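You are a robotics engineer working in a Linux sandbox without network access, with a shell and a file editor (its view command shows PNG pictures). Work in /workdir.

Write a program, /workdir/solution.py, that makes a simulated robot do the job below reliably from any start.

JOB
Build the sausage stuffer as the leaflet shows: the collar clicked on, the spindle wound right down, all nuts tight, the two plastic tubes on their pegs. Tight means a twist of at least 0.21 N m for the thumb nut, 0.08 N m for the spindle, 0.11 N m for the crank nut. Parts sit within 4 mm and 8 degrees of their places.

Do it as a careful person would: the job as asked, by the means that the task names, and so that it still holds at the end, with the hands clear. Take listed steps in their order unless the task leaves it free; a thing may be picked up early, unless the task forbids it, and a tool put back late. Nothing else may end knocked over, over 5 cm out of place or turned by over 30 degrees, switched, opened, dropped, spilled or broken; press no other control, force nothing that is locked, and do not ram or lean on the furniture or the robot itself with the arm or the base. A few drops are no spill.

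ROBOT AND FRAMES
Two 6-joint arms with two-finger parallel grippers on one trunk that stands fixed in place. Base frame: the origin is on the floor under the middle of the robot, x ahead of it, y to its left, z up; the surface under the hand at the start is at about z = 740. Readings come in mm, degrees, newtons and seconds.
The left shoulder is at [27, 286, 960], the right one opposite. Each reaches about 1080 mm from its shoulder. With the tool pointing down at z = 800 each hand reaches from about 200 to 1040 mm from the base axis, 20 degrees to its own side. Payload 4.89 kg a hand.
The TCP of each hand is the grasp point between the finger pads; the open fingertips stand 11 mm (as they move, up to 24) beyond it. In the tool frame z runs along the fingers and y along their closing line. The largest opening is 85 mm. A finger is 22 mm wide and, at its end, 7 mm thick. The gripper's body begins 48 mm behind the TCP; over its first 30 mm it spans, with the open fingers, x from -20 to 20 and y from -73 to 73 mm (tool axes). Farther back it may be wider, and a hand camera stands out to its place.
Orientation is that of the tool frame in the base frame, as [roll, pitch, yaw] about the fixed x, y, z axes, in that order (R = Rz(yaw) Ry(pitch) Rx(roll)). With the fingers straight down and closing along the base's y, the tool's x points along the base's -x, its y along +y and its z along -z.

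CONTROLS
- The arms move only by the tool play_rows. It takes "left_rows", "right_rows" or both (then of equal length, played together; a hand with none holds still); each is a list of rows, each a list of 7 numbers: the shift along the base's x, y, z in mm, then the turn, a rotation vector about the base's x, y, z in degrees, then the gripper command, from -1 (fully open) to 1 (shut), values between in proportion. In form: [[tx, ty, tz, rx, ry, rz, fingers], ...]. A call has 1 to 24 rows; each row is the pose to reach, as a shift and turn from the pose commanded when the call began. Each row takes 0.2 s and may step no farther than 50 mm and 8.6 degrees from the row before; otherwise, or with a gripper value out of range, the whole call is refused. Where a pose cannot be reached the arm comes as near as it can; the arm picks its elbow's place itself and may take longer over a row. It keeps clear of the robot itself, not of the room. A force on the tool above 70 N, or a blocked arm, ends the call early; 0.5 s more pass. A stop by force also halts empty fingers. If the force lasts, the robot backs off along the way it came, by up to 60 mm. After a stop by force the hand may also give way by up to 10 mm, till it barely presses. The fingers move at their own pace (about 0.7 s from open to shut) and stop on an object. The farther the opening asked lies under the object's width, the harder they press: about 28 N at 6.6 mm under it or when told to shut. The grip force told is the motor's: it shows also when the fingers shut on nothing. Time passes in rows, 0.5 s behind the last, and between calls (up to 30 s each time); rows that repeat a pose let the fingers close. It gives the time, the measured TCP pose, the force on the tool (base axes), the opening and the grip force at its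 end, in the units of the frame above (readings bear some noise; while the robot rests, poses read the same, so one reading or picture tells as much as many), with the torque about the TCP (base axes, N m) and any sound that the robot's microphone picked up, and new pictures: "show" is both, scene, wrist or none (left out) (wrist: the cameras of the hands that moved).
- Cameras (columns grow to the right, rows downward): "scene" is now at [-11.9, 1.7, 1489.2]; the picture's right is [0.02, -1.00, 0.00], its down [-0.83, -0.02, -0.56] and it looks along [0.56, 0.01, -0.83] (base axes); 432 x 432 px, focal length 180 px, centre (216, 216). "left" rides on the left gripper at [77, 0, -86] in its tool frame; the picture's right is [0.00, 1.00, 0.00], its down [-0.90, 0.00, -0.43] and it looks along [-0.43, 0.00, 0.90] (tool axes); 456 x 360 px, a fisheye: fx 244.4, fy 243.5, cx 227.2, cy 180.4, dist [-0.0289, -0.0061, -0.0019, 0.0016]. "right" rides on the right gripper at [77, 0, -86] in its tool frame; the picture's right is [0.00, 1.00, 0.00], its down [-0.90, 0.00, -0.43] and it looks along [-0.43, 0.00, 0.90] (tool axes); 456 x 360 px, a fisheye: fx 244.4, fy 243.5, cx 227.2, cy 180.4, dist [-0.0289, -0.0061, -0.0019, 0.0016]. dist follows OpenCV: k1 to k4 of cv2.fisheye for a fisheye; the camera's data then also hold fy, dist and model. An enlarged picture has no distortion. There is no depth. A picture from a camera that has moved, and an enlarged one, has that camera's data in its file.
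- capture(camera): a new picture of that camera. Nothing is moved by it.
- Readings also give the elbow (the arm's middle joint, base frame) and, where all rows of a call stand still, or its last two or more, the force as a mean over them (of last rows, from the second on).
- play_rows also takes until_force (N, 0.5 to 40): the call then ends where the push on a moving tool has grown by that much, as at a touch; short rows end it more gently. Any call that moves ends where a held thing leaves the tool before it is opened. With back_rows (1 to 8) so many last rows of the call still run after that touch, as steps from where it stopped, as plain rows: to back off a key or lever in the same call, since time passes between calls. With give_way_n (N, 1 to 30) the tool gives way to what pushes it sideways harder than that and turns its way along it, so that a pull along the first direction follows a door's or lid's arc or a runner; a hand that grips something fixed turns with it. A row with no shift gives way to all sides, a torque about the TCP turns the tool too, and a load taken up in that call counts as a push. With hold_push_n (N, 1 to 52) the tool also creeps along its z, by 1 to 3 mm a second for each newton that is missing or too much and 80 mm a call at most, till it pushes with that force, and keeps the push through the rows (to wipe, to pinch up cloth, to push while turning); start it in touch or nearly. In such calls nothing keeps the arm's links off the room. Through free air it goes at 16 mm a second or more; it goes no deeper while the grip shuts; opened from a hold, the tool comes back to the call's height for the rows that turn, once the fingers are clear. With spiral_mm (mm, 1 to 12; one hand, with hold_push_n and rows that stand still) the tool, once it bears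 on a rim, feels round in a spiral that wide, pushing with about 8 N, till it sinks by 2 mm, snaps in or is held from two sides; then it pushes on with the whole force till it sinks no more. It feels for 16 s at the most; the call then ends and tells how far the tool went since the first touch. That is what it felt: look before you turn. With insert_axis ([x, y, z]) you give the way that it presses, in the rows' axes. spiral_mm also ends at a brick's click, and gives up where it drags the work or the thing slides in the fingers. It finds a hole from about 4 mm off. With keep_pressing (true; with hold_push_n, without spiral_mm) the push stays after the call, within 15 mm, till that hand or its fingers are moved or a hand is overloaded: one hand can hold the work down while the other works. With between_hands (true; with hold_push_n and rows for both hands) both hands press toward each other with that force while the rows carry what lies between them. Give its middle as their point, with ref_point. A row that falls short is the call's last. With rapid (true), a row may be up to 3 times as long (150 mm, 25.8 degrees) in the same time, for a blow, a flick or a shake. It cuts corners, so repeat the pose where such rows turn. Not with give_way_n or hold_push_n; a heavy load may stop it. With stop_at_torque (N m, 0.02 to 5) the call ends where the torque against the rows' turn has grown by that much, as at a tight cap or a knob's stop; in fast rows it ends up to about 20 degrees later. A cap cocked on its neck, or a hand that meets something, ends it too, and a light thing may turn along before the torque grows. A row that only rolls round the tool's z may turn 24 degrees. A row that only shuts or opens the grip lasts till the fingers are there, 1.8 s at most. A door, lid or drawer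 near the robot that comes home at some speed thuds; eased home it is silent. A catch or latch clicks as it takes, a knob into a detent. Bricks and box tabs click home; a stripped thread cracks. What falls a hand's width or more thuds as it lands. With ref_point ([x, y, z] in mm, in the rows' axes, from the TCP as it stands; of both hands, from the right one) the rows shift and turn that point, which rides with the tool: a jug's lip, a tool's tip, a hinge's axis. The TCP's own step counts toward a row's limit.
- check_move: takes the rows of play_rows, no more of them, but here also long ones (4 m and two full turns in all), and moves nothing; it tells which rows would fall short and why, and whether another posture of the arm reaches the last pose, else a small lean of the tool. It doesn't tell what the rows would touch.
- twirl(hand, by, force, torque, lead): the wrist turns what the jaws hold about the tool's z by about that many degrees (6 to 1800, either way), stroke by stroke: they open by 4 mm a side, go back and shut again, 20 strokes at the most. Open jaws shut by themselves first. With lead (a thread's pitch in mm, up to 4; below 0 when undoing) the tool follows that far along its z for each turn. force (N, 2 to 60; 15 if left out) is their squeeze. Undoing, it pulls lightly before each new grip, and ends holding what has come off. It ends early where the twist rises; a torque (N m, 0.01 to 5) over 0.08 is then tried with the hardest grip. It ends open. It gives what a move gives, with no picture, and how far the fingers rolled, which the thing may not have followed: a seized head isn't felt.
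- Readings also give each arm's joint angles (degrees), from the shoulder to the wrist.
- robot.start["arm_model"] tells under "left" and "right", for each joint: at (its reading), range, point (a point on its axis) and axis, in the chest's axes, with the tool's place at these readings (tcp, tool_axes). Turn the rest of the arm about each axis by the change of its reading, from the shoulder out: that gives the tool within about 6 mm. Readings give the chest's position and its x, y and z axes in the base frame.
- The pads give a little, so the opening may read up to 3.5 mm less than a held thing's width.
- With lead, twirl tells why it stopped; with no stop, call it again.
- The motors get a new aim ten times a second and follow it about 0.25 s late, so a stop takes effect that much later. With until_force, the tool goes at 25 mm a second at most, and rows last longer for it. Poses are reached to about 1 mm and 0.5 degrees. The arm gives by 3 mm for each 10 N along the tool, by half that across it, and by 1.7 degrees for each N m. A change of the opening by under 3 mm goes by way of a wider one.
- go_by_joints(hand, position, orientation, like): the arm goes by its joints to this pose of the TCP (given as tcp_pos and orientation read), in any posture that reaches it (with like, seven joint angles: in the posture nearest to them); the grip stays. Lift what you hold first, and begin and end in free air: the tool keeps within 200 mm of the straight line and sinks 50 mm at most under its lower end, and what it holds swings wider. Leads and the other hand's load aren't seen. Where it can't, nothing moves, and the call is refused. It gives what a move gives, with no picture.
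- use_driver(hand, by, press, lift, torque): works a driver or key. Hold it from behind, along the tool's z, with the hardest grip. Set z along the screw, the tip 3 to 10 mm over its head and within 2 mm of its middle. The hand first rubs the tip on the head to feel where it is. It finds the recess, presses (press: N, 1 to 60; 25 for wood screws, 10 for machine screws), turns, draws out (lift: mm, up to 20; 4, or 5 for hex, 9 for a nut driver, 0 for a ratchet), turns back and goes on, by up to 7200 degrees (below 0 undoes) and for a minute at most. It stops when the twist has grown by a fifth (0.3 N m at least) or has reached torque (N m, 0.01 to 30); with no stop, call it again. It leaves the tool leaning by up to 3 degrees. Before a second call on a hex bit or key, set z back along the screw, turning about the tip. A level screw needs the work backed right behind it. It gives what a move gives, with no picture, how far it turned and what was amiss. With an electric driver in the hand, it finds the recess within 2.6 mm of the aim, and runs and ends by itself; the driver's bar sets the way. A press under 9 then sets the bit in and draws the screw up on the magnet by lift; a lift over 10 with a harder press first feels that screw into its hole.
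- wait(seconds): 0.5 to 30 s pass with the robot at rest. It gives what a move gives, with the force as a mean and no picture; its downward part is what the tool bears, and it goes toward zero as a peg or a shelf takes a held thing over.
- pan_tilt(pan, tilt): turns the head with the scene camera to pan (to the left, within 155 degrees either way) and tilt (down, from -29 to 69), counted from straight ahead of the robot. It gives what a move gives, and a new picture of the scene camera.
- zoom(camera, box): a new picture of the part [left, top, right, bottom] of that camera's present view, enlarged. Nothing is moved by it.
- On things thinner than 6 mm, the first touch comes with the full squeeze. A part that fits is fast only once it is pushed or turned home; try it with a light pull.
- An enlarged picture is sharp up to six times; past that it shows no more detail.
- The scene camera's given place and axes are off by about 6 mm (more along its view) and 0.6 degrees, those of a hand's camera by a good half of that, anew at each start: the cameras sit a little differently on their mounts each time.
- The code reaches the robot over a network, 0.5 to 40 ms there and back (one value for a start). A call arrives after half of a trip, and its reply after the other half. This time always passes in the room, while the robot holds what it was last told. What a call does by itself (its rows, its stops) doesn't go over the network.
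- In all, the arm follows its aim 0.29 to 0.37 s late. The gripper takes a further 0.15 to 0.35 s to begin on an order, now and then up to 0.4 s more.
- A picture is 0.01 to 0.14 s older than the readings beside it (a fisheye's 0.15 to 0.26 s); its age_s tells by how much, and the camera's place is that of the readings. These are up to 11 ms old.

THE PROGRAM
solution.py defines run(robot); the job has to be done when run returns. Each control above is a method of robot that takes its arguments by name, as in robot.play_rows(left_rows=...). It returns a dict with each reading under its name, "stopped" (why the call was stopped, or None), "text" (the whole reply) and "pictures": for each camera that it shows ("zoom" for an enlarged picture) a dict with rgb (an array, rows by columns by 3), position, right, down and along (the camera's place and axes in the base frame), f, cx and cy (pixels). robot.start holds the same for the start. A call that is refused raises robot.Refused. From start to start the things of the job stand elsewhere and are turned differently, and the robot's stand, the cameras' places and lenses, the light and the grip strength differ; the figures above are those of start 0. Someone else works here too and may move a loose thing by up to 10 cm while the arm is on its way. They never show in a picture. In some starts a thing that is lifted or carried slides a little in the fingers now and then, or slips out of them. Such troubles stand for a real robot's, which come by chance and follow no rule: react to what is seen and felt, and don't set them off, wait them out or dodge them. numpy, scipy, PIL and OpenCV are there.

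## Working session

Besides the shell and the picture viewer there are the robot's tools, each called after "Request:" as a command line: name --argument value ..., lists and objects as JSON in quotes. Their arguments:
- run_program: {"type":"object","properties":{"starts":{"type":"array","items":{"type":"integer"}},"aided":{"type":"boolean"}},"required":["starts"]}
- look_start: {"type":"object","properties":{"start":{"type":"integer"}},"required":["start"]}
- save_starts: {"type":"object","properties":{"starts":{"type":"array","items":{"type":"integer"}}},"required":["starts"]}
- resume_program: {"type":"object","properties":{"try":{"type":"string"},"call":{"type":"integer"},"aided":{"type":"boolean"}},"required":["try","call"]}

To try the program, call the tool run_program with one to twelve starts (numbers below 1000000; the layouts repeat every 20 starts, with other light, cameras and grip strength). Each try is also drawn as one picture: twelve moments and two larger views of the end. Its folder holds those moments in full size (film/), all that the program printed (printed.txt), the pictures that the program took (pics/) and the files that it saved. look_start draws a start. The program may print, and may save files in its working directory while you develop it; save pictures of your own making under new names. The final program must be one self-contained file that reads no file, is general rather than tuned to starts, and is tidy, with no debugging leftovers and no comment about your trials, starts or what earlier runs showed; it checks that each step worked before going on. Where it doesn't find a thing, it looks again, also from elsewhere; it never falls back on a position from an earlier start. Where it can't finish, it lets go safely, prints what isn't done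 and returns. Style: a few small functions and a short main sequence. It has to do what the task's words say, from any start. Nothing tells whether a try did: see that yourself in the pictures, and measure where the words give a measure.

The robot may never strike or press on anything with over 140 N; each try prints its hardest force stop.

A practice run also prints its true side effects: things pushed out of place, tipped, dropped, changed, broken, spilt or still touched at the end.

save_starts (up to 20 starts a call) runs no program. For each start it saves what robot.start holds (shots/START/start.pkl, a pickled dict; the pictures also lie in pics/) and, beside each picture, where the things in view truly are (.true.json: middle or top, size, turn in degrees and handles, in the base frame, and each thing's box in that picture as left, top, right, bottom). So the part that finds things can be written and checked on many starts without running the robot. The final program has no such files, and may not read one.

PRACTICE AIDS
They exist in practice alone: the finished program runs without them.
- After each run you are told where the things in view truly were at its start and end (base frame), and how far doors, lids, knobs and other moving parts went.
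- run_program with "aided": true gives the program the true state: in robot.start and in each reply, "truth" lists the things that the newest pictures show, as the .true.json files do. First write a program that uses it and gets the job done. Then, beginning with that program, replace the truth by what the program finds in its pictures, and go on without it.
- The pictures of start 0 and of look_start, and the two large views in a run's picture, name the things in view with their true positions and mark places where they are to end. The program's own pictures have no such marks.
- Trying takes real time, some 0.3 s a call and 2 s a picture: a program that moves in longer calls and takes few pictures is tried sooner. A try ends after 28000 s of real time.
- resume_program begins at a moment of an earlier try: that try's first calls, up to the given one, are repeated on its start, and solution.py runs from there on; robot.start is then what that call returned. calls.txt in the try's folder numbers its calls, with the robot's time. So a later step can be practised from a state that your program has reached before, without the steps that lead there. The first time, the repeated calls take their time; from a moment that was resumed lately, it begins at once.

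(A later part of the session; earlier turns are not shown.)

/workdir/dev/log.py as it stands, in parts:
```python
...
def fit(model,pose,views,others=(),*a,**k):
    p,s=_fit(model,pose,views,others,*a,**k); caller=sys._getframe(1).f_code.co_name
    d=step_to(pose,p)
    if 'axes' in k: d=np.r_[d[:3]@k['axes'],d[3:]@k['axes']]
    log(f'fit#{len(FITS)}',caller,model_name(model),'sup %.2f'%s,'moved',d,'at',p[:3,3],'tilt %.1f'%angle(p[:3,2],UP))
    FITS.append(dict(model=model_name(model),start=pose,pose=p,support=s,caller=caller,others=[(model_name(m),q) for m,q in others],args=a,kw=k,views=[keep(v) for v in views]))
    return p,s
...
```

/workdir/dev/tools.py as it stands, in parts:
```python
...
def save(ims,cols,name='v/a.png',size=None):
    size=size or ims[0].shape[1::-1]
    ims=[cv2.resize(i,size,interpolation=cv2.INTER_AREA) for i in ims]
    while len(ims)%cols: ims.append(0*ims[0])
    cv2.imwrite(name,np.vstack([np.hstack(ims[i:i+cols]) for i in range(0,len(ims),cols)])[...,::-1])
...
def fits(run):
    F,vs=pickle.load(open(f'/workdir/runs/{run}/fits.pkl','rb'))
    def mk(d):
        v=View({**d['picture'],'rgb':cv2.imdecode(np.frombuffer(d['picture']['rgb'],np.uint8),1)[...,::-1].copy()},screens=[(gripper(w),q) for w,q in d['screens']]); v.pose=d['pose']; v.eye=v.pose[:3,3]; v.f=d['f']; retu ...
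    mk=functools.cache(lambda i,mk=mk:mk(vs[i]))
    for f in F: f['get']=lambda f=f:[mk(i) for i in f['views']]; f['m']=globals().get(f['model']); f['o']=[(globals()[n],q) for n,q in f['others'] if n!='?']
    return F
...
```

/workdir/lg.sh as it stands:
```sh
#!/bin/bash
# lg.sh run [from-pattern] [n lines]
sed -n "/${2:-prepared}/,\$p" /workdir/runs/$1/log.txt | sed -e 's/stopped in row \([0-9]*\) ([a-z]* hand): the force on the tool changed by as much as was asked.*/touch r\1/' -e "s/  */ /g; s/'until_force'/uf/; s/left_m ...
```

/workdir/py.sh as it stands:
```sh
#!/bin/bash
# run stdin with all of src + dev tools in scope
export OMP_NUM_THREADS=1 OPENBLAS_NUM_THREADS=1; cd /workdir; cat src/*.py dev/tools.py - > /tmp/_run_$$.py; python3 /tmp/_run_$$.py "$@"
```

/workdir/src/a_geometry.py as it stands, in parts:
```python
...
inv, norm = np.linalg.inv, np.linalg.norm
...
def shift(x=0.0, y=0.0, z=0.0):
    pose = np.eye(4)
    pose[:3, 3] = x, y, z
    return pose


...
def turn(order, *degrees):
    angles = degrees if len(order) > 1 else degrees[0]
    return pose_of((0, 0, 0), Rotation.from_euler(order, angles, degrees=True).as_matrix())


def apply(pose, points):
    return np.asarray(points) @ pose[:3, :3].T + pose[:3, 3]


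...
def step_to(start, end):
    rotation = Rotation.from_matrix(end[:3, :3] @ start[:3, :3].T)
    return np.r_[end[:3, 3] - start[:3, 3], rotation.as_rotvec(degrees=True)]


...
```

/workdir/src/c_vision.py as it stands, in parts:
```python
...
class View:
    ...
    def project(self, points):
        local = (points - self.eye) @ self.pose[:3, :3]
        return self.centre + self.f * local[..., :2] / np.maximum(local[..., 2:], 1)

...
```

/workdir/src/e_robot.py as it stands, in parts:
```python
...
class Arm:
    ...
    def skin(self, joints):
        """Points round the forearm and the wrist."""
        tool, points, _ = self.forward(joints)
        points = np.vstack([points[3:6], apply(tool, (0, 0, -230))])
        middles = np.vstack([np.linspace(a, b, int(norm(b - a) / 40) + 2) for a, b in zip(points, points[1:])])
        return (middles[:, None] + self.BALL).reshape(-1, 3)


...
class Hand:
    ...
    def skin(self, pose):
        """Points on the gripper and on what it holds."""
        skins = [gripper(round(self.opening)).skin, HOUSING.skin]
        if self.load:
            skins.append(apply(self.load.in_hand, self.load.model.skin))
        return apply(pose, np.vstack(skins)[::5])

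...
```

```bash
cd /workdir && head -8 runs/025_start213/printed.txt | cut -c1-150; for s in 211 212; do ./lg.sh 025_start$s "===== 16" 400 170 | sed '/===== 17/,$d' | grep -E "fit#|place|fed|TROUBLE|grip cost|done|SEARCH|COLOUR|twirl" | head -48; echo; done
```

```text
Trouble with the barrel: it does not go in.
Trouble with the steel tube: it has slipped out of the fingers.
Trouble with the steel tube: it does not go in.
Trouble with the steel tube: the base has been moved.
Trouble with the bridge: it has slipped out of the fingers.
Trouble with the spindle: it does not go in.
Trouble with the spindle: it does not go in.
Trouble with the spindle: it does not go in.
 664 1583.4 fit#221 measure CRANK_NUT sup 0.69 moved [-3.4 -2.1 -1.1 2.3 3. 1.7] at [ 469.4 -494.7 744.8] tilt 25.7
 664 1583.4 fit#222 measure CRANK_NUT sup 0.76 moved [ 0.7 0. -1.6 0.6 -0.5 -1.5] at [ 463.6 -494.8 756.8] tilt 153.8
 667 1596.8 grip cost 7.0 lean 25 open 40 back 35 room 8 right
 668 1596.8 fit#223 take CRANK_NUT sup 0.53 moved [ 0. -0. 0. 0. -0. 0.] at [ 463.6 -494.9 756.8] tilt 153.8
 668 1596.8 fit#224 take CRANK_NUT sup 0.61 moved [-0.1 -0. 0.1 0. -0.5 -0.3] at [ 463.5 -494.9 757. ] tilt 153.3
 675 1612.0 fit#225 check_load CRANK_NUT sup 0.39 moved [-1.3 0.1 0.4 -0.1 0.6 0.6] at [ 523.1 -333.7 781.7] tilt 89.3
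 675 1612.0 fit#226 check_load CRANK_NUT sup 0.38 moved [ 3.7 -0. -0.2 0.1 6.9 -0.6] at [ 523.3 -330.7 782.5] tilt 93.0
 675 1612.0 fit#227 check_load CRANK_NUT sup 0.43 moved [ 2.3 -0.1 -0.6 0.1 -0. -0.4] at [ 523.4 -331.3 783.5] tilt 89.9
 675 1612.0 fit#228 check_load CRANK_NUT sup 0.40 moved [ 1. 0.1 0. -0. -3.9 0.1] at [ 523.2 -332.3 784.1] tilt 83.8
 675 1612.0 fit#229 check_load CRANK_NUT sup 0.45 moved [ 1.9 0.3 -0.6 -0. 4.5 0.1] at [ 523. -332.8 777.9] tilt 95.4
 675 1612.0 fit#230 check_load CRANK_NUT sup 0.30 moved [-0.3 0.4 0.6 0. 1.9 -0.4] at [ 522.9 -333.8 777.2] tilt 88.0
 675 1612.0 fit#231 check_load CRANK_NUT sup 0.38 moved [-1.3 -0. -0.6 -0.1 -0.7 0.5] at [ 523.3 -333.7 779.3] tilt 80.6
 675 1612.0 fit#232 check_load CRANK_NUT sup 0.31 moved [-0.1 -0.2 -0.2 -0.2 -4.5 0.7] at [ 523.5 -335.1 772.7] tilt 104.4
 675 1612.0 fit#233 check_load CRANK_NUT sup 0.31 moved [-1.1 0.1 0. -0.1 4.3 0.5] at [ 523.2 -336.4 773.5] tilt 85.6
 675 1612.0 fit#234 check_load CRANK_NUT sup 0.20 moved [-0.9 0.3 -0.5 0. 2.5 0. ] at [ 523. -337.7 776. ] tilt 77.4
 675 1612.0 fit#235 check_load CRANK_NUT sup 0.48 moved [ 1.6 -0.2 0.3 -0.2 4.2 1. ] at [ 523.5 -332.4 783.5] tilt 95.7
 675 1612.0 fit#236 check_load CRANK_NUT sup 0.39 moved [-0.9 -0.1 0.2 -0.1 5.5 0.6] at [ 523.4 -332.4 783.5] tilt 84.5
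 675 1612.0 fit#237 check_load CRANK_NUT sup 0.40 moved [-2.8 0.1 -0.2 0. -4. -0.1] at [ 523.2 -332.3 784.4] tilt 83.9
 675 1612.0 fit#238 check_load CRANK_NUT sup 0.41 moved [-1. 0.3 -0.5 0. 0.5 -0.1] at [ 522.9 -333.5 778.6] tilt 99.4
 675 1612.0 fit#239 check_load CRANK_NUT sup 0.35 moved [ 0.2 0. 0.3 -0. -1.3 0. ] at [ 523.2 -336.8 780.6] tilt 91.2
 675 1612.0 fit#240 check_load CRANK_NUT sup 0.23 moved [ 0.6 -0.1 0.2 -0. -1.1 0.4] at [ 523.4 -338.5 783. ] tilt 81.0
 675 1612.0 fit#241 check_load CRANK_NUT sup 0.30 moved [-0.5 0.3 -0.2 0.1 7.3 -0.4] at [ 523. -337.7 775.3] tilt 92.6
 675 1612.0 fit#242 check_load CRANK_NUT sup 0.29 moved [-0.8 0.3 0. -0. 8.4 0.2] at [ 523. -339.5 776.6] tilt 81.5
 675 1612.0 fit#243 check_load CRANK_NUT sup 0.29 moved [-3. 0.3 0.1 -0. -1.2 0.3] at [ 523. -339.4 777. ] tilt 81.1
 675 1612.0 fit#244 check_load CRANK_NUT sup 0.51 moved [-1.5 0.2 -0.7 -0.1 3.7 0.6] at [ 523. -332.4 784.8] tilt 96.2
 675 1612.0 fit#245 check_load CRANK_NUT sup 0.31 moved [-0.3 0.1 0.6 -0. -0.7 0. ] at [ 523.2 -336. 786.4] tilt 90.6
 675 1612.0 fit#246 check_load CRANK_NUT sup 0.23 moved [ 0.4 -0.3 0. -0. -1.3 0.1] at [ 523.6 -337.5 789.3] tilt 81.2
 675 1612.0 fit#247 check_load CRANK_NUT sup 0.35 moved [-1.1 0. 0.4 0. 7.7 0. ] at [ 523.2 -336.9 780.8] tilt 92.2
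 675 1612.0 fit#248 check_load CRANK_NUT sup 0.24 moved [-0.8 -0.1 -0.2 -0.1 8.3 0.7] at [ 523.3 -338.5 783.1] tilt 81.6
 675 1612.0 fit#249 check_load CRANK_NUT sup 0.25 moved [-3.1 -0.2 -0. -0.1 -1.4 0.6] at [ 523.4 -338.5 783.3] tilt 81.3
 675 1612.0 fit#250 check_load CRANK_NUT sup 0.16 moved [ 2.2 0.1 -0. -0. 2.2 0.3] at [ 523.2 -342.5 779.9] tilt 97.7
 675 1612.0 fit#251 check_load CRANK_NUT sup 0.17 moved [-1.3 0. -0.5 -0. -2. 0.3] at [ 523.3 -341.6 779.4] tilt 91.9
 675 1612.0 fit#252 check_load CRANK_NUT sup 0.04 moved [ 0.6 0.1 -0.1 0. 0.2 -0.3] at [ 523.1 -344.7 782.5] tilt 79.7
 678 1616.2 place [ 523.2 -336.2 760.2] ASIDE 20 lean 51 misfit 0.3 0.1
 679 1618.0 fed to 4.7
 687 1629.2 fit#253 measure CRANK_NUT sup 0.49 moved [-0.5 -1.8 -0.7 1.3 0.2 0.7] at [ 522.7 -338. 759.5] tilt 91.3
 687 1629.2 fit#254 measure CRANK_NUT sup 0.49 moved [-0. 0.7 0.1 6.3 -0.1 0.6] at [ 522.7 -338. 759.5] tilt 91.4
 689 1635.4 grip cost 6.0 lean 46 open 40 back 35 room 12 right
 690 1635.4 fit#255 take CRANK_NUT sup 0.71 moved [ 0. 0. 0. -0. -0. 0.] at [ 522.7 -338. 759.5] tilt 91.4
 690 1635.4 fit#256 take CRANK_NUT sup 0.49 moved [ 0.1 0.1 -0.3 -1.1 0.1 -0.5] at [ 522.8 -337.9 759.2] tilt 90.3
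 697 1648.5 fit#257 check_load CRANK_NUT sup 0.50 moved [ 0.5 0.2 -0.1 -0.2 3.2 2.2] at [ 522.7 -346.1 772.2] tilt 3.4
 699 1650.5 place [ 523.2 -344.1 747.2] ASIDE 11 lean 48 misfit 0.4 0.2
 700 1652.1 fed to 5.5
 702 1654.8 TROUBLE put the right hand fell short of its aim
 711 1666.2 fit#258 measure CRANK_NUT sup 0.58 moved [-0.9 0.8 1.7 -0.4 -1.3 -1.7] at [ 522.3 -343.3 748.9] tilt 1.4
 711 1666.2 fit#259 measure CRANK_NUT sup 0.65 moved [ 0.4 0.2 -1.7 -1.8 3.7 -1.3] at [ 522.4 -343. 762.4] tilt 176.7
 713 1675.0 grip cost 7.0 lean 42 open 40 back 35 room 12 right
 714 1675.0 fit#260 take CRANK_NUT sup 0.74 moved [ 0. 0. 0. 0. -0.1 0. ] at [ 522.4 -343. 762.4] tilt 176.8

 603 1435.0 fit#214 measure CRANK_NUT sup 0.62 moved [ 0.5 0.9 0.4 3.7 -3.5 2. ] at [ 369. -348.7 745.1] tilt 23.6
 603 1435.0 fit#215 measure CRANK_NUT sup 0.70 moved [ 0.6 -0.1 -1.5 -0.1 -0.4 1.2] at [ 363.5 -348.7 757.3] tilt 156.0
 606 1449.8 grip cost 7.0 lean 26 open 40 back 35 room 8 right
 607 1449.8 fit#216 take CRANK_NUT sup 0.56 moved [ 0.1 -0. 0. -0. 0. -0. ] at [ 363.6 -348.7 757.4] tilt 156.0
 607 1449.8 fit#217 take CRANK_NUT sup 0.53 moved [ 0. -0.1 0.5 -0.5 1. -1.9] at [ 363.5 -348.8 757.8] tilt 157.0
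 613 1461.5 fit#218 check_load CRANK_NUT sup 0.44 moved [ 0.4 0.3 -0.3 -0.1 -4.7 0.7] at [ 452.5 -355.8 783.8] tilt 94.8
 613 1461.5 fit#219 check_load CRANK_NUT sup 0.22 moved [-2.5 0.1 -0.4 0. 0.3 -0.1] at [ 448.3 -362.7 778.7] tilt 99.8
 613 1461.5 fit#220 check_load CRANK_NUT sup 0.21 moved [ 2.5 0.3 0.6 0. 5.4 -0.1] at [ 451.5 -357.7 783.2] tilt 84.7
 613 1461.5 fit#221 check_load CRANK_NUT sup 0.21 moved [ 1.9 0. 0.4 -0. 1.9 0.2] at [ 451.6 -356.9 784.8] tilt 78.2
 613 1461.5 fit#222 check_load CRANK_NUT sup 0.37 moved [ 2.7 -0.1 1. 0.1 7.6 -0.4] at [ 452.2 -355.5 777.8] tilt 92.5
 613 1461.5 fit#223 check_load CRANK_NUT sup 0.31 moved [ 1.5 0.2 -0.3 -0. -1.9 0.4] at [ 452.5 -355.8 779.6] tilt 92.0
 613 1461.5 fit#224 check_load CRANK_NUT sup 0.28 moved [ 1.5 0.2 0.4 -0. -1.8 0.5] at [ 453.4 -354.1 781. ] tilt 81.9
 613 1461.5 fit#225 check_load CRANK_NUT sup 0.34 moved [ 2.3 -0.4 -1.1 -0.3 0.3 1.7] at [ 452.9 -353.8 775.5] tilt 99.8
 613 1461.5 fit#226 check_load CRANK_NUT sup 0.27 moved [ 1.2 -0.3 0.2 -0.1 1.3 0.7] at [ 453.9 -352.3 775.5] tilt 88.8
 613 1461.5 fit#227 check_load CRANK_NUT sup 0.31 moved [-0.9 -0.1 0.3 -0. -3.3 0.1] at [ 453.9 -352.5 775.8] tilt 83.4
 613 1461.5 fit#228 check_load CRANK_NUT sup 0.42 moved [ 3.2 0.3 1. -0.1 5.4 0.5] at [ 452.4 -355.9 784.6] tilt 94.7
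 613 1461.5 fit#229 check_load CRANK_NUT sup 0.36 moved [ 1.9 0. -1. -0. -1.2 0.3] at [ 451.9 -356.4 786.7] tilt 91.3
 613 1461.5 fit#230 check_load CRANK_NUT sup 0.30 moved [-0.6 0.2 1.3 -0. -5.6 0.2] at [ 452.6 -355.5 785.2] tilt 85.7
 613 1461.5 fit#231 check_load CRANK_NUT sup 0.47 moved [ 1.1 0.1 -0.3 -0.2 2.6 1. ] at [ 452.8 -354.9 780.5] tilt 97.5
 613 1461.5 fit#232 check_load CRANK_NUT sup 0.37 moved [ 0.4 0.2 -0.1 -0.1 -0.7 1.2] at [ 453.5 -353.8 781.5] tilt 90.8
 613 1461.5 fit#233 check_load CRANK_NUT sup 0.32 moved [-2. 0.1 0.3 -0.1 -1. 1.3] at [ 453.4 -353.8 781.4] tilt 81.1
 613 1461.5 fit#234 check_load CRANK_NUT sup 0.31 moved [-0.4 -0.1 -0.5 -0. -6.3 0.1] at [ 453.8 -352.8 776. ] tilt 106.4
 613 1461.5 fit#235 check_load CRANK_NUT sup 0.29 moved [-1.6 -0.1 -0.3 0.1 3.1 -1. ] at [ 454.2 -351.9 776.7] tilt 87.0
 613 1461.5 fit#236 check_load CRANK_NUT sup 0.17 moved [ 1.7 0.4 0.2 -0.1 1.9 0.6] at [ 456.7 -348.7 780.6] tilt 78.2
 613 1461.5 fit#237 check_load CRANK_NUT sup 0.48 moved [ 0.8 0.1 -0.1 -0.1 2.8 0.5] at [ 452.4 -355.5 786.4] tilt 97.3
 613 1461.5 fit#238 check_load CRANK_NUT sup 0.26 moved [-1.5 0.2 0.8 0. -0.6 -0. ] at [ 452.9 -355. 785.8] tilt 90.7
 613 1461.5 fit#239 check_load CRANK_NUT sup 0.16 moved [-2.7 -0.3 0. 0.1 -0.8 -0.6] at [ 452.4 -354.9 787.5] tilt 80.9
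 613 1461.5 fit#240 check_load CRANK_NUT sup 0.45 moved [-1.5 0.1 -1. -0.2 -1.1 1.1] at [ 453.1 -354.5 781.9] tilt 101.2
 613 1461.5 fit#241 check_load CRANK_NUT sup 0.30 moved [-0.3 0.3 0. -0.1 -3.1 0.5] at [ 454.8 -351.7 783.7] tilt 93.2
 613 1461.5 fit#242 check_load CRANK_NUT sup 0.18 moved [ 1.4 -0.4 0. 0. 1.8 0. ] at [ 455.5 -349.2 786.9] tilt 78.3
 613 1461.5 fit#243 check_load CRANK_NUT sup 0.31 moved [-1.2 -0.2 -0.1 0.1 4.6 -0.4] at [ 455. -350.5 777.9] tilt 95.5
 613 1461.5 fit#244 check_load CRANK_NUT sup 0.22 moved [-2.1 0.1 -0.1 -0.1 1.2 0.4] at [ 455.7 -349.7 779. ] tilt 88.9
 613 1461.5 fit#245 check_load CRANK_NUT sup 0.20 moved [-1.6 0.3 -0.1 -0. 1.9 0.1] at [ 456.8 -348.5 781.3] tilt 78.2
 617 1466.5 place [ 451.7 -355.7 760.1] ASIDE 21 lean 50 misfit 0.5 0.2
 618 1468.4 fed to 4.5
 626 1480.8 fit#246 measure CRANK_NUT sup 0.54 moved [ 2. -0.1 1.3 -1.9 0.6 1.2] at [ 453.8 -355.8 761.4] tilt 91.9
 628 1489.5 grip cost 6.0 lean 47 open 40 back 35 room 12 right
 629 1489.5 fit#247 take CRANK_NUT sup 0.63 moved [ 0.2 0. -0. -0. 0. -0. ] at [ 454. -355.8 761.4] tilt 92.0
 629 1489.5 fit#248 take CRANK_NUT sup 0.51 moved [ 0.1 -0. -0.3 0.2 -0. -0.1] at [ 453.9 -355.8 761.1] tilt 91.8
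 636 1503.2 fit#249 check_load CRANK_NUT sup 0.60 moved [ 0.1 -0.1 -0.7 0.1 0.9 -0.5] at [ 455.1 -348.6 770.5] tilt 1.0
 637 1504.4 place [ 455.7 -348.8 747.1] ASIDE 12 lean 46 misfit 0.4 0.3
 638 1506.2 fed to 5.2
 646 1516.7 fit#250 measure CRANK_NUT sup 0.53 moved [ 0.6 1.1 1.8 0.4 -0.7 1. ] at [ 456.3 -347.7 748.9] tilt 0.8
 646 1516.7 fit#251 measure CRANK_NUT sup 0.67 moved [ 0.1 0.3 -1.5 -2.6 3.5 -0.7] at [ 456.3 -347.5 762.5] tilt 176.5
 648 1525.0 grip cost 7.0 lean 26 open 40 back 35 room 12 right
 649 1525.0 fit#252 take CRANK_NUT sup 0.76 moved [-0. 0. 0. 0. -0. -0.] at [ 456.2 -347.5 762.5] tilt 176.5
 649 1525.0 fit#253 take CRANK_NUT sup 0.65 moved [-0.1 0. 0.2 -0.2 -0.4 0.1] at [ 456.2 -347.5 762.8] tilt 176.6
 655 1537.3 fit#254 check_load CRANK_NUT sup 0.60 moved [-0.1 0.2 0.4 0.1 -3.9 -0.5] at [ 463.4 -280.2 783.7] tilt 94.1
```

```bash
cd /workdir && grep -E "measure CRANK_NUT" runs/025_start211/log.txt | cut -c1-130; ./py.sh <<'EOF'
ims=[]
run='025_start211'
ks=[k for k,f in enumerate(fits(run)) if f['model']=='CRANK_NUT' and f['caller']=='measure']
last=None
for k in ks:
    f=fits(run)[k]
    if f['views']==last: continue
    last=f['views']
    for v in f['get']():
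        c=v.project(apply(f['pose'],f['m'].middle)); im=cv2.getRectSubPix(v.rgb,(220,220),(float(c[0]),float(c[1])))
        im=cv2.resize((255*(im/255.)**.6).astype(np.uint8),(300,300),interpolation=cv2.INTER_CUBIC); cv2.putText(im,f"{k} {f['support']:.2f}",(3,14),0,.5,(255,255,0),1,cv2.LINE_AA); ims.append(im)
save(ims,6)
EOF
```

```text
 664 1583.4 fit#221 measure CRANK_NUT sup 0.69 moved [-3.4 -2.1 -1.1  2.3  3.   1.7] at [ 469.4 -494.7  744.8] tilt 25.7
 664 1583.4 fit#222 measure CRANK_NUT sup 0.76 moved [ 0.7  0.  -1.6  0.6 -0.5 -1.5] at [ 463.6 -494.8  756.8] tilt 153.8
 687 1629.2 fit#253 measure CRANK_NUT sup 0.49 moved [-0.5 -1.8 -0.7  1.3  0.2  0.7] at [ 522.7 -338.   759.5] tilt 91.3
 687 1629.2 fit#254 measure CRANK_NUT sup 0.49 moved [-0.   0.7  0.1  6.3 -0.1  0.6] at [ 522.7 -338.   759.5] tilt 91.4
 711 1666.2 fit#258 measure CRANK_NUT sup 0.58 moved [-0.9  0.8  1.7 -0.4 -1.3 -1.7] at [ 522.3 -343.3  748.9] tilt 1.4
 711 1666.2 fit#259 measure CRANK_NUT sup 0.65 moved [ 0.4  0.2 -1.7 -1.8  3.7 -1.3] at [ 522.4 -343.   762.4] tilt 176.7
 735 1705.1 fit#263 measure CRANK_NUT sup 0.48 moved [ 5.3 -0.9 -1.4 -3.6  2.4 -0.3] at [ 528.5 -337.1  758.8] tilt 86.4
 735 1705.1 fit#264 measure CRANK_NUT sup 0.62 moved [-0.2  0.2  0.6  1.4 -0.1 -0.1] at [ 528.8 -337.1  759.2] tilt 86.0
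 758 1739.3 fit#268 measure CRANK_NUT sup 0.66 moved [-1.7  1.3  0.7  0.6  0.2  0.8] at [ 521.5 -342.8  747.9] tilt 0.6
 758 1739.3 fit#269 measure CRANK_NUT sup 0.65 moved [ 0.1  0.  -1.5 -1.   2.9 -0.4] at [ 521.7 -342.9  761.5] tilt 176.9
 796 1801.3 fit#274 measure CRANK_NUT sup 0.25 moved [-3.   1.5 -6.4 -1.9 17.   3.1] at [ 636.3 -181.7  932.9] tilt 17.1
 796 1801.3 fit#275 measure CRANK_NUT sup 0.12 moved [-0.6  3.1 -1.4  4.4  1.2  0.7] at [ 638.7 -180.   942. ] tilt 4.6
 796 1801.3 fit#276 measure CRANK_NUT sup 0.11 moved [-1.2  1.8  0.7  7.4 -4.9 -3.1] at [ 638.1 -181.3  947. ] tilt 8.9
 796 1801.3 fit#277 measure CRANK_NUT sup 0.11 moved [-1.7  0.3  1.7  0.2 -3.  -1.9] at [ 637.6 -182.8  949. ] tilt 3.1
 796 1801.3 fit#278 measure CRANK_NUT sup 0.25 moved [-3.   1.5 -6.4 -1.9 17.   3.1] at [ 636.3 -181.7  932.9] tilt 17.1
 796 1801.3 fit#279 measure CRANK_NUT sup 0.17 moved [  2.2  -1.8   5.8  -5.6 -14.2   0.5] at [ 642.5 -195.3  933.7] tilt 34.9
 811 1822.0 fit#281 measure CRANK_NUT sup 0.67 moved [-0.3  0.4  0.3 -1.4  2.4 -0.1] at [ 510.  -265.3  754.8] tilt 177.0
 811 1822.0 fit#282 measure CRANK_NUT sup 0.57 moved [ 0.6  0.3  1.6  0.8 -2.6  1.8] at [ 510.  -265.6  741.3] tilt 1.7
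 835 1860.0 fit#286 measure CRANK_NUT sup 0.63 moved [-2.3 -0.6 -1.1 -4.1 -0.4 -1.4] at [ 520.9 -336.8  759.1] tilt 85.9
 857 1893.4 fit#290 measure CRANK_NUT sup 0.67 moved [-1.5 -0.2  0.9  0.7  0.1 -0.3] at [ 521.7 -344.3  748.1] tilt 0.7
 857 1893.4 fit#291 measure CRANK_NUT sup 0.65 moved [ 0.1  0.1 -1.7 -1.8  1.8  0.7] at [ 521.8 -344.3  761.5] tilt 177.8
 891 2109.2 fit#296 measure CRANK_NUT sup 0.65 moved [ 1.1 -0.9  0.9 -0.2 -1.5  0.1] at [ 640.4 -184.   940.2] tilt 1.5
 891 2109.2 fit#297 measure CRANK_NUT sup 0.63 moved [ 0.5 -0.9 -2.7  0.3  1.2 -0.2] at [ 639.8 -184.   940.6] tilt 1.2
 891 2109.2 fit#298 measure CRANK_NUT sup 0.62 moved [ 0.4 -0.9 -5.7  0.4  1.3  0.7] at [ 639.7 -184.   940.6] tilt 1.4
 891 2109.2 fit#299 measure CRANK_NUT sup 0.63 moved [ 0.5 -0.9 -6.7  0.4  1.3  1.1] at [ 639.8 -184.   940.6] tilt 1.3
 891 2109.2 fit#300 measure CRANK_NUT sup 0.65 moved [ 1.1 -0.9  0.9 -0.2 -1.5  0.1] at [ 640.4 -184.   940.2] tilt 1.5
```

View /workdir/v/a.png

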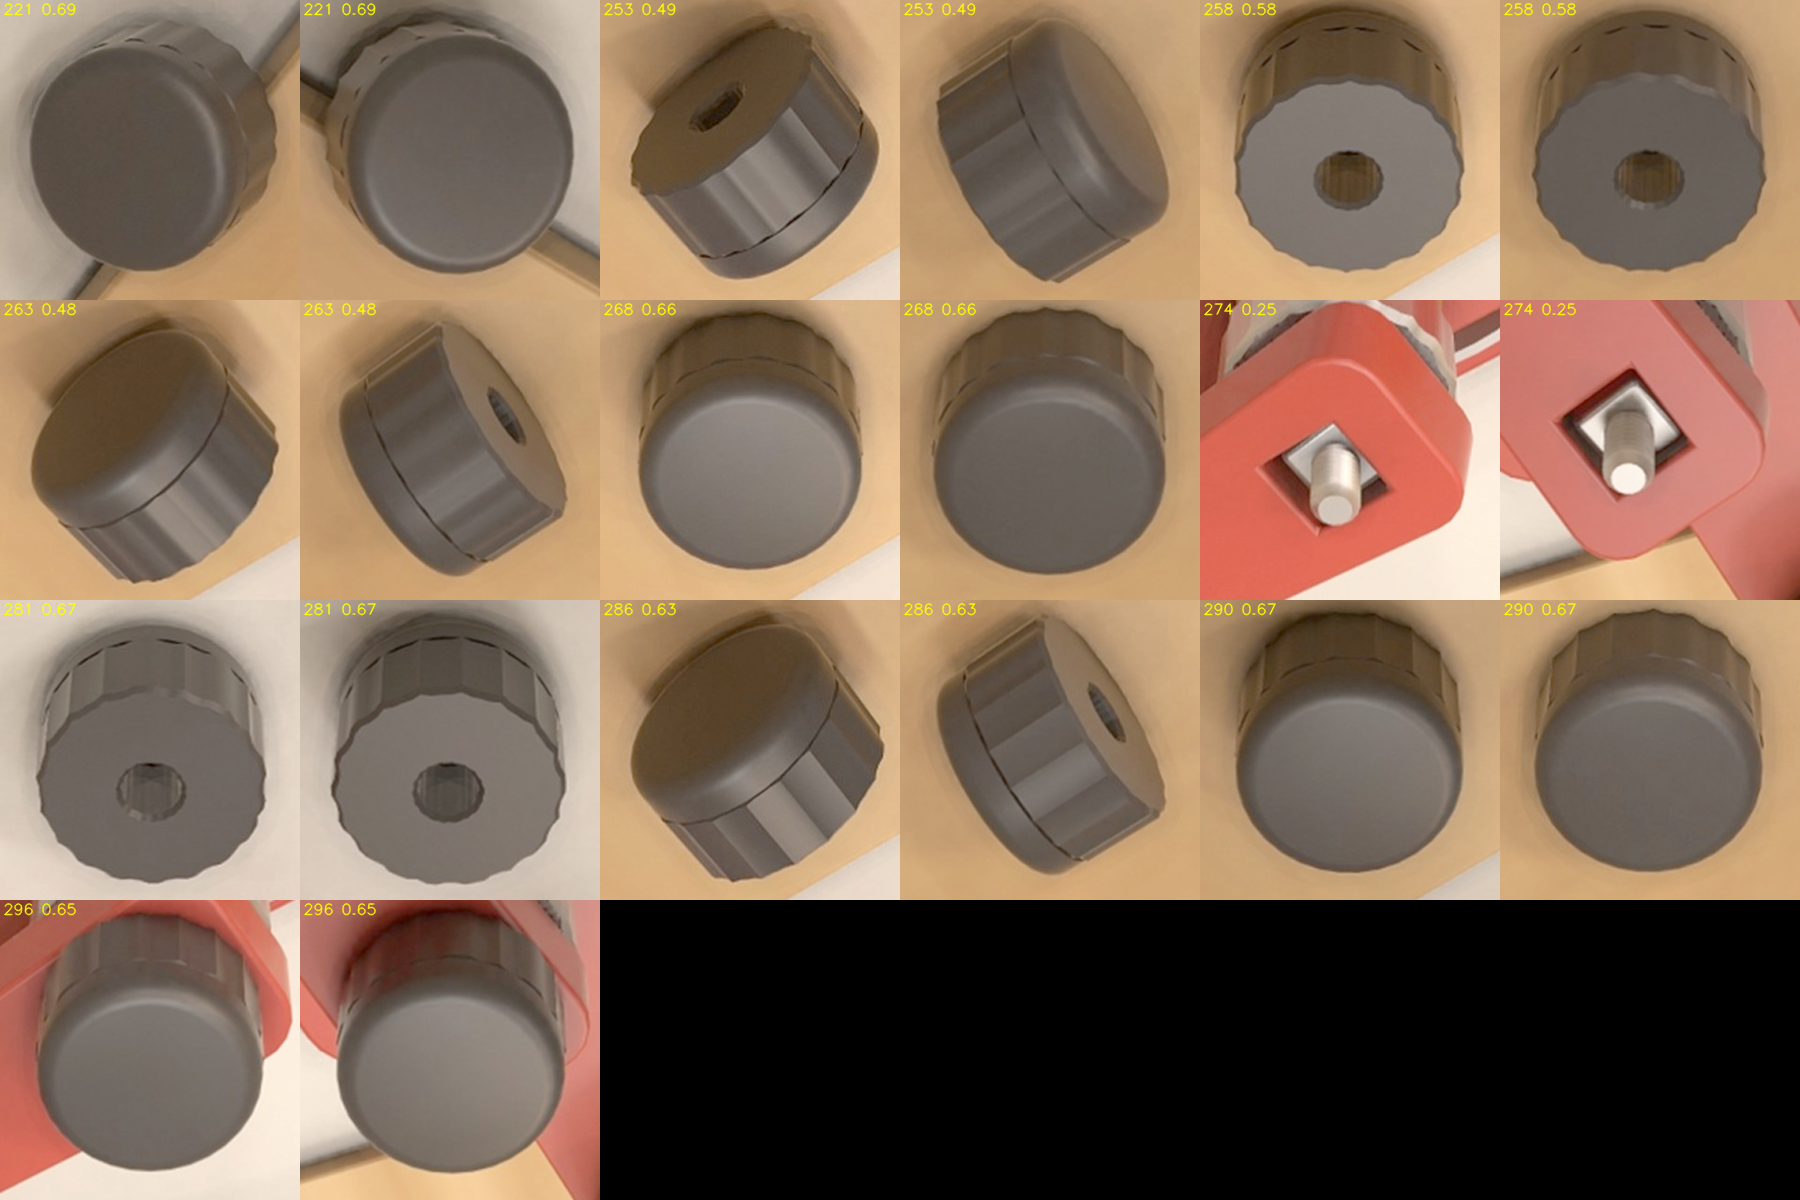

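```bash
cd /workdir && cat > dev/t_load.py <<'EOF'
import os
for run in sys.argv[1:]:
    F=fits(run); last=None
    for k,f in enumerate(F):
        if f['caller']!='check_load' or f['views']==last: continue
        last=f['views']; v=f['get']()[0]; tool=v.screens[0][1]; w=pickle.load(open(f'/workdir/runs/{run}/fits.pkl','rb'))[1][f['views'][0]]['screens'][0][0] if 0 else None
        inh=inv(tool)@f['start']; kw=f['kw']; t0=time.process_time()
        tip=v.screens[0][0].skin[:,2].max(); piv=shift(z=tip-5); down=-tool[2,:3]*(1,0,1)
        p0,s0=fit(f['m'],f['start'],[v],f['o'],**kw); res=[]
        for d,l in itertools.product((0,4,8,12,16,21,26),(-20,-10,0,10,20)):
            p,s=fit(f['m'],tool@shift(*d*down)@piv@turn('y',l)@inv(piv)@inh,[v],f['o'],**kw); res.append((s,d,l,p))
        s,d,l,p=max(res,key=lambda r:r[0]); e=inv(tool)@p@inv(inh)
        print(run[-3:],k,f['model'],'nom %.2f best %.2f'%(s0,s),d,l,'slide',(apply(e,piv[:3,3])-piv[:3,3]).round(1),'turn',step_to(np.eye(4),e)[3:].round(0),'%.1fs'%(time.process_time()-t0),'***' if s>s0+.06 else '',flush=True)
    fits.cache_clear()
EOF
cat dev/par.sh; time dev/par.sh dev/t_load.py "025_start200 025_start207 025_start209 025_start210 025_start211" "025_start212 025_start213 025_start214 025_start218" > /tmp/load.txt; grep -c . /tmp/load.txt; grep '\*\*\*' /tmp/load.txt; awk '{n[$3]++; a[$3]+=$5; if(!($3 in m)||$5<m[$3])m[$3]=$5; t[$3]+=$(NF>0?NF:1)} END{for(k in n) printf "%s n%d mean %.2f min %.2f\n",k,n[k],a[k]/n[k],m[k]}' <(grep -v '\*\*\*' /tmp/load.txt)
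```

```text
#!/bin/bash
# par.sh script "args1" "args2"
cd /workdir; (./py.sh $2 < $1 > /tmp/o1 2>&1 & ./py.sh $3 < $1 > /tmp/o2 2>&1; wait); cat /tmp/o1 /tmp/o2
181
207 48 FORK nom 0.43 best 0.78 8 0 slide [-0.5  0.1  7.7] turn [ 0. -1.  0.] 1.9s ***
209 71 STEEL_TUBE nom 0.13 best 0.20 4 10 slide [-3.1 -0.9  4.5] turn [ 0.  8. -2.] 2.1s ***
209 170 SPACER nom 0.48 best 0.64 26 -10 slide [-0.4 -0.3 26. ] turn [ 1. -8.  1.] 2.0s ***
213 27 BARREL nom 0.22 best 0.65 21 0 slide [-0.7 -1.1 18.8] turn [ 2.  0. -1.] 3.1s ***
213 56 BARREL nom 0.47 best 0.60 4 0 slide [-1.1  0.1  3.4] turn [-0. -2. -1.] 3.0s ***
213 297 SPINDLE nom 0.30 best 0.37 8 0 slide [-2.   0.2  7.4] turn [-0.  0.  0.] 2.3s ***
213 326 SPINDLE nom 0.29 best 0.37 8 0 slide [-2.2 -0.1  7. ] turn [ 1. -0.  0.] 2.2s ***
213 524 CRANK_NUT nom 0.65 best 0.72 0 10 slide [0.5 0.3 0.7] turn [0. 4. 1.] 1.9s ***
214 204 CRANK nom 0.48 best 0.58 4 0 slide [ 1.5 -0.6  1.2] turn [-0.  1.  0.] 3.9s ***
218 251 CRANK nom 0.65 best 0.79 0 10 slide [ 1.3  0.2 -1.8] turn [0. 5. 0.] 2.1s ***
WASHER n14 mean 0.71 min 0.66
CRANK n7 mean 0.59 min 0.55
BRIDGE n7 mean 0.67 min 0.61
PLATE n8 mean 0.47 min 0.44
PISTON n9 mean 0.60 min 0.52
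CRANK_NUT n18 mean 0.56 min 0.38
THUMB_NUT n16 mean 0.62 min 0.59
COLLAR n9 mean 0.70 min 0.66
STEEL_TUBE n16 mean 0.52 min 0.13
WHITE_TUBE n7 mean 0.47 min 0.40
SPINDLE n11 mean 0.38 min 0.29
SEAL n10 mean 0.76 min 0.67
SPACER n15 mean 0.67 min 0.59
BARREL n10 mean 0.67 min 0.61
BLACK_TUBE n6 mean 0.55 min 0.50
FORK n8 mean 0.73 min 0.68
real	3m56.349s
user	7m31.419s
sys	0m0.914s
```

```bash
cd /workdir && ./lg.sh 025_start213 "===== 0" 500 150 | sed '/===== 2 /,$d' | grep -E "fit#|place|fed|TROUBLE|grip cost|done|SEARCH|COLOUR|spiral" | awk '/check_load/{n++; if(n>1) next} !/check_load/{n=0} {print}' | head -60
```

```text
 66 139.2 fit#23 measure BARREL sup 0.60 moved [-0.3 -0.5 1.8 -1.5 -0.1 -2.3] at [574.3 153.8 748.4] tilt 0.2
 68 144.3 grip cost 0.0 lean 0 open 18 back 35 room 12 left
 69 144.3 fit#24 take BARREL sup 0.75 moved [ 0.2 -0. 0.1 -0. 0.1 0.2] at [574.5 153.8 748.5] tilt 0.1
 69 144.3 fit#25 take BARREL sup 0.58 moved [ 0.1 0. 0.1 -0. -0. 0.3] at [574.4 153.8 748.6] tilt 0.2
 75 154.3 fit#26 check_host BASE sup 0.51 moved [ 0. 0.1 0. -0. 0. -0. ] at [499.8 -33.7 738.6] tilt 0.0
 76 154.3 fit#27 check_load BARREL sup 0.22 moved [-0.1 -2.1 -0.2 0.4 -0.6 2.6] at [500.5 -34.9 791.4] tilt 0.5
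 82 162.2 place [499.7 -33.8 754.6] final lean 3 misfit 1.1 0.7
 84 167.8 2r [0. 0. 0. 0. 0. 0.] l {push: 9, , 'spiral_mm': 4} -> [464.8 -65.6 851.9] F [ 1.4 -0.2 -3. ] w 4.0 26.1 STOP stopped in row 2 (left hand):
 86 186.0 2r [0. 0. 0. 0. 0. 0.] l {push: 9, , 'spiral_mm': 4} -> [466.4 -63. 852.2] F [-0.3 -8.9 5.6] w 4.0 25.9  the left tool went since the first 
 88 204.2 2r [0. 0. 0. 0. 0. 0.] l {push: 9, , 'spiral_mm': 4} -> [468.7 -65.9 850.6] F [-1.5 1.8 5.5] w 4.0 25.9  the left tool went since the first 
 90 222.4 2r [0. 0. 0. 0. 0. 0.] l {push: 9, , 'spiral_mm': 4} -> [461.3 -63.3 850.4] F [ 0.6 -1.1 5.8] w 4.0 25.7  the left tool went since the first
 91 223.4 TROUBLE feed it does not go in
 96 227.9 fit#55 check_host BASE sup 0.55 moved [-0.5 0.1 0. 0. 0. -0. ] at [499.3 -33.7 738.6] tilt 0.0
 97 227.9 fit#56 check_load BARREL sup 0.47 moved [-2.6 0.4 1.7 0.1 -1.7 -1.3] at [501.7 -35.5 786.9] tilt 1.9
 98 229.3 place [499.7 -33.8 754.6] final lean 2 misfit 0.2 0.2
 100 234.9 2r [0. 0. 0. 0. 0. 0.] l {push: 9, , 'spiral_mm': 4} -> [465.5 -64.6 849.6] F [ 1. 0.7 -0.9] w 4.0 25.9 STOP stopped in row 2 (left hand): 
 102 253.3 2r [0. 0. 0. 0. 0. 0.] l {push: 9, , 'spiral_mm': 4} -> [464.8 -65.5 847.9] F [ 3.8 -0.8 4.6] w 4.0 26.0  the left tool went since the firs
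 103 254.5 fed to 3.0
 112 267.5 fit#57 measure BARREL sup 0.59 moved [-1.2 0. 1.9 -0.2 -0.1 -0.6] at [498.5 -33.8 756.5] tilt 0.2
 112 267.5 fit#58 measure BARREL sup 0.59 moved [-1.2 0. -2.1 -0.2 -0.1 -0.6] at [498.5 -33.8 756.5] tilt 0.2
 112 267.5 fit#59 measure BARREL sup 0.59 moved [-1.2 0. -6.1 -0.2 -0.1 -0.6] at [498.5 -33.8 756.5] tilt 0.2
 112 267.5 fit#60 measure BARREL sup 0.59 moved [-1.2 0. 1.9 -0.2 -0.1 -0.6] at [498.5 -33.8 756.5] tilt 0.2
 112 267.5 done barrel [-1.2 -0. 1.9] tilt 0.2 171s cpu 8
 118 277.4 fit#61 measure STEEL_TUBE sup 0.54 moved [-0.3 -0.1 -2.5 1.5 -0.2 0.3] at [412.1 133.3 765.3] tilt 89.4
 120 283.0 grip cost 0.0 lean 1 open 34 back 35 room 12 left
 121 283.0 fit#62 take STEEL_TUBE sup 0.79 moved [-0.2 -0. 0. -0. -0.2 0.1] at [412. 133.3 765.3] tilt 89.6
 121 283.0 fit#63 take STEEL_TUBE sup 0.53 moved [-0.1 -0.1 0.2 0.1 -0.2 -0. ] at [412.1 133.2 765.5] tilt 89.7
 126 290.8 TROUBLE hover it has slipped out of the fingers
 137 305.7 fit#64 find STEEL_TUBE sup 0.37 moved [-0.2 0.3 2.5 0.5 -1.7 -0. ] at [413.8 80.2 749. ] tilt 87.4
 137 305.7 SEARCH steel tube [416.9 1.4 748.6] 130 -> [371.7 84.5 750.9] tilt 87
 143 319.2 fit#65 measure STEEL_TUBE sup 0.49 moved [-1.1 0.9 8.5 1.3 -8. 1. ] at [412.7 81.2 757.4] tilt 95.3
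 143 319.2 fit#66 measure STEEL_TUBE sup 0.49 moved [-0.2 -0.3 0.8 0.4 -2. 0.1] at [412.7 81.2 757.5] tilt 95.3
 145 323.3 grip cost 6.0 lean 16 open 34 back 35 room 12 left
 146 323.3 fit#67 take STEEL_TUBE sup 0.78 moved [ 0. -0. 0. 0. -0. -0.] at [412.7 81.2 757.5] tilt 95.3
 146 323.3 fit#68 take STEEL_TUBE sup 0.51 moved [-0.1 -0. 0.3 0. -0.3 -0. ] at [412.6 81.1 757.8] tilt 95.6
 152 333.9 fit#69 check_load STEEL_TUBE sup 0.64 moved [ 0.1 0.6 -1.4 -0. -0.5 -0.2] at [606. 145.5 791.4] tilt 95.8
 156 337.5 place [606.4 142.4 766.1] ASIDE 11 lean 5 misfit 0.4 0.2
 158 340.8 fed to -0.0
 166 352.2 fit#70 measure STEEL_TUBE sup 0.61 moved [ 0.4 -0.5 0.2 -0. -1.3 -0.2] at [606.8 141.9 766.3] tilt 96.3
 168 355.4 grip cost 0.0 lean 6 open 34 back 35 room 12 left
 169 355.4 fit#71 take STEEL_TUBE sup 0.82 moved [ 0.1 -0. 0.1 -0. 0.1 0.1] at [606.9 141.9 766.3] tilt 96.3
 169 355.4 fit#72 take STEEL_TUBE sup 0.59 moved [-0. 0. 0.2 0.1 -0.2 0. ] at [606.8 142. 766.5] tilt 96.5
 175 366.3 fit#73 check_host BARREL sup 0.35 moved [ 1.6 -0.3 0. 0. 0. -0.1] at [500.2 -34.1 756.5] tilt 0.2
 176 366.3 fit#74 check_load STEEL_TUBE sup 0.57 moved [-0.1 0.5 -0.5 -0. -0.4 -0.1] at [406.8 -31. 772.2] tilt 90.3
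 182 371.6 place [449. -32.9 772.6] final lean 1 misfit 1.6 0.7
 184 377.9 2r [0. 0. 0. 0. 0. 0.] l {push: 9, , 'spiral_mm': 4} -> [384.5 -32.8 801. ] F [-3.5 0.1 -0.8] w 20.4 28.7 STOP stopped in row 2 (left hand)
 186 396.1 2r [0. 0. 0. 0. 0. 0.] l {push: 9, , 'spiral_mm': 4} -> [386. -34. 805.6] F [-9.3 0.6 0.6] w 19.9 28.4  the left tool went since the first 
 188 414.3 2r [0. 0. 0. 0. 0. 0.] l {push: 9, , 'spiral_mm': 4} -> [386.3 -34.4 805. ] F [-8.7 2. 0.9] w 19.5 28.6  the left tool went since the first
 190 432.5 2r [0. 0. 0. 0. 0. 0.] l {push: 9, , 'spiral_mm': 4} -> [386.7 -36.1 805.8] F [-8.1 1.4 0.5] w 19.5 28.8  the left tool went since the firs
 191 433.5 TROUBLE feed it does not go in
 196 438.1 fit#75 check_host BARREL sup 0.21 moved [ 3.9 -1.2 0. 0. 0. -0. ] at [502.5 -35.1 756.5] tilt 0.2
 205 451.0 fit#76 follow_base BASE sup 0.53 moved [ 0. -0.1 0. -0. -0. -0. ] at [500.3 -33.8 738.1] tilt 0.0
 205 451.0 TROUBLE check_host the base has been moved
 209 457.3 fit#77 check_load STEEL_TUBE sup 0.19 moved [ 0.5 0.1 0. 0. -1.9 -1. ] at [607.1 141.3 791.5] tilt 96.8
 215 464.2 place [606.4 142.4 766.1] ASIDE 11 lean 5 misfit 1.1 0.2
 216 465.6 fed to 7.3
 224 476.7 fit#105 measure STEEL_TUBE sup 0.15 moved [ 2. -1.7 -9.6 -0.1 7.7 0.5] at [608.3 140.7 756.5] tilt 87.3
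 224 476.7 fit#106 measure STEEL_TUBE sup 0.39 moved [ 0.1 -0.1 -1.2 0. 0.8 -0.2] at [599.1 139.5 760. ] tilt 96.1
 226 480.4 grip cost 7.0 lean 6 open 34 back 35 room 12 left
 227 480.4 fit#107 take STEEL_TUBE sup 0.52 moved [ 0.1 -0. 0. -0. 0.1 0.3] at [599.2 139.5 760. ] tilt 96.0
```

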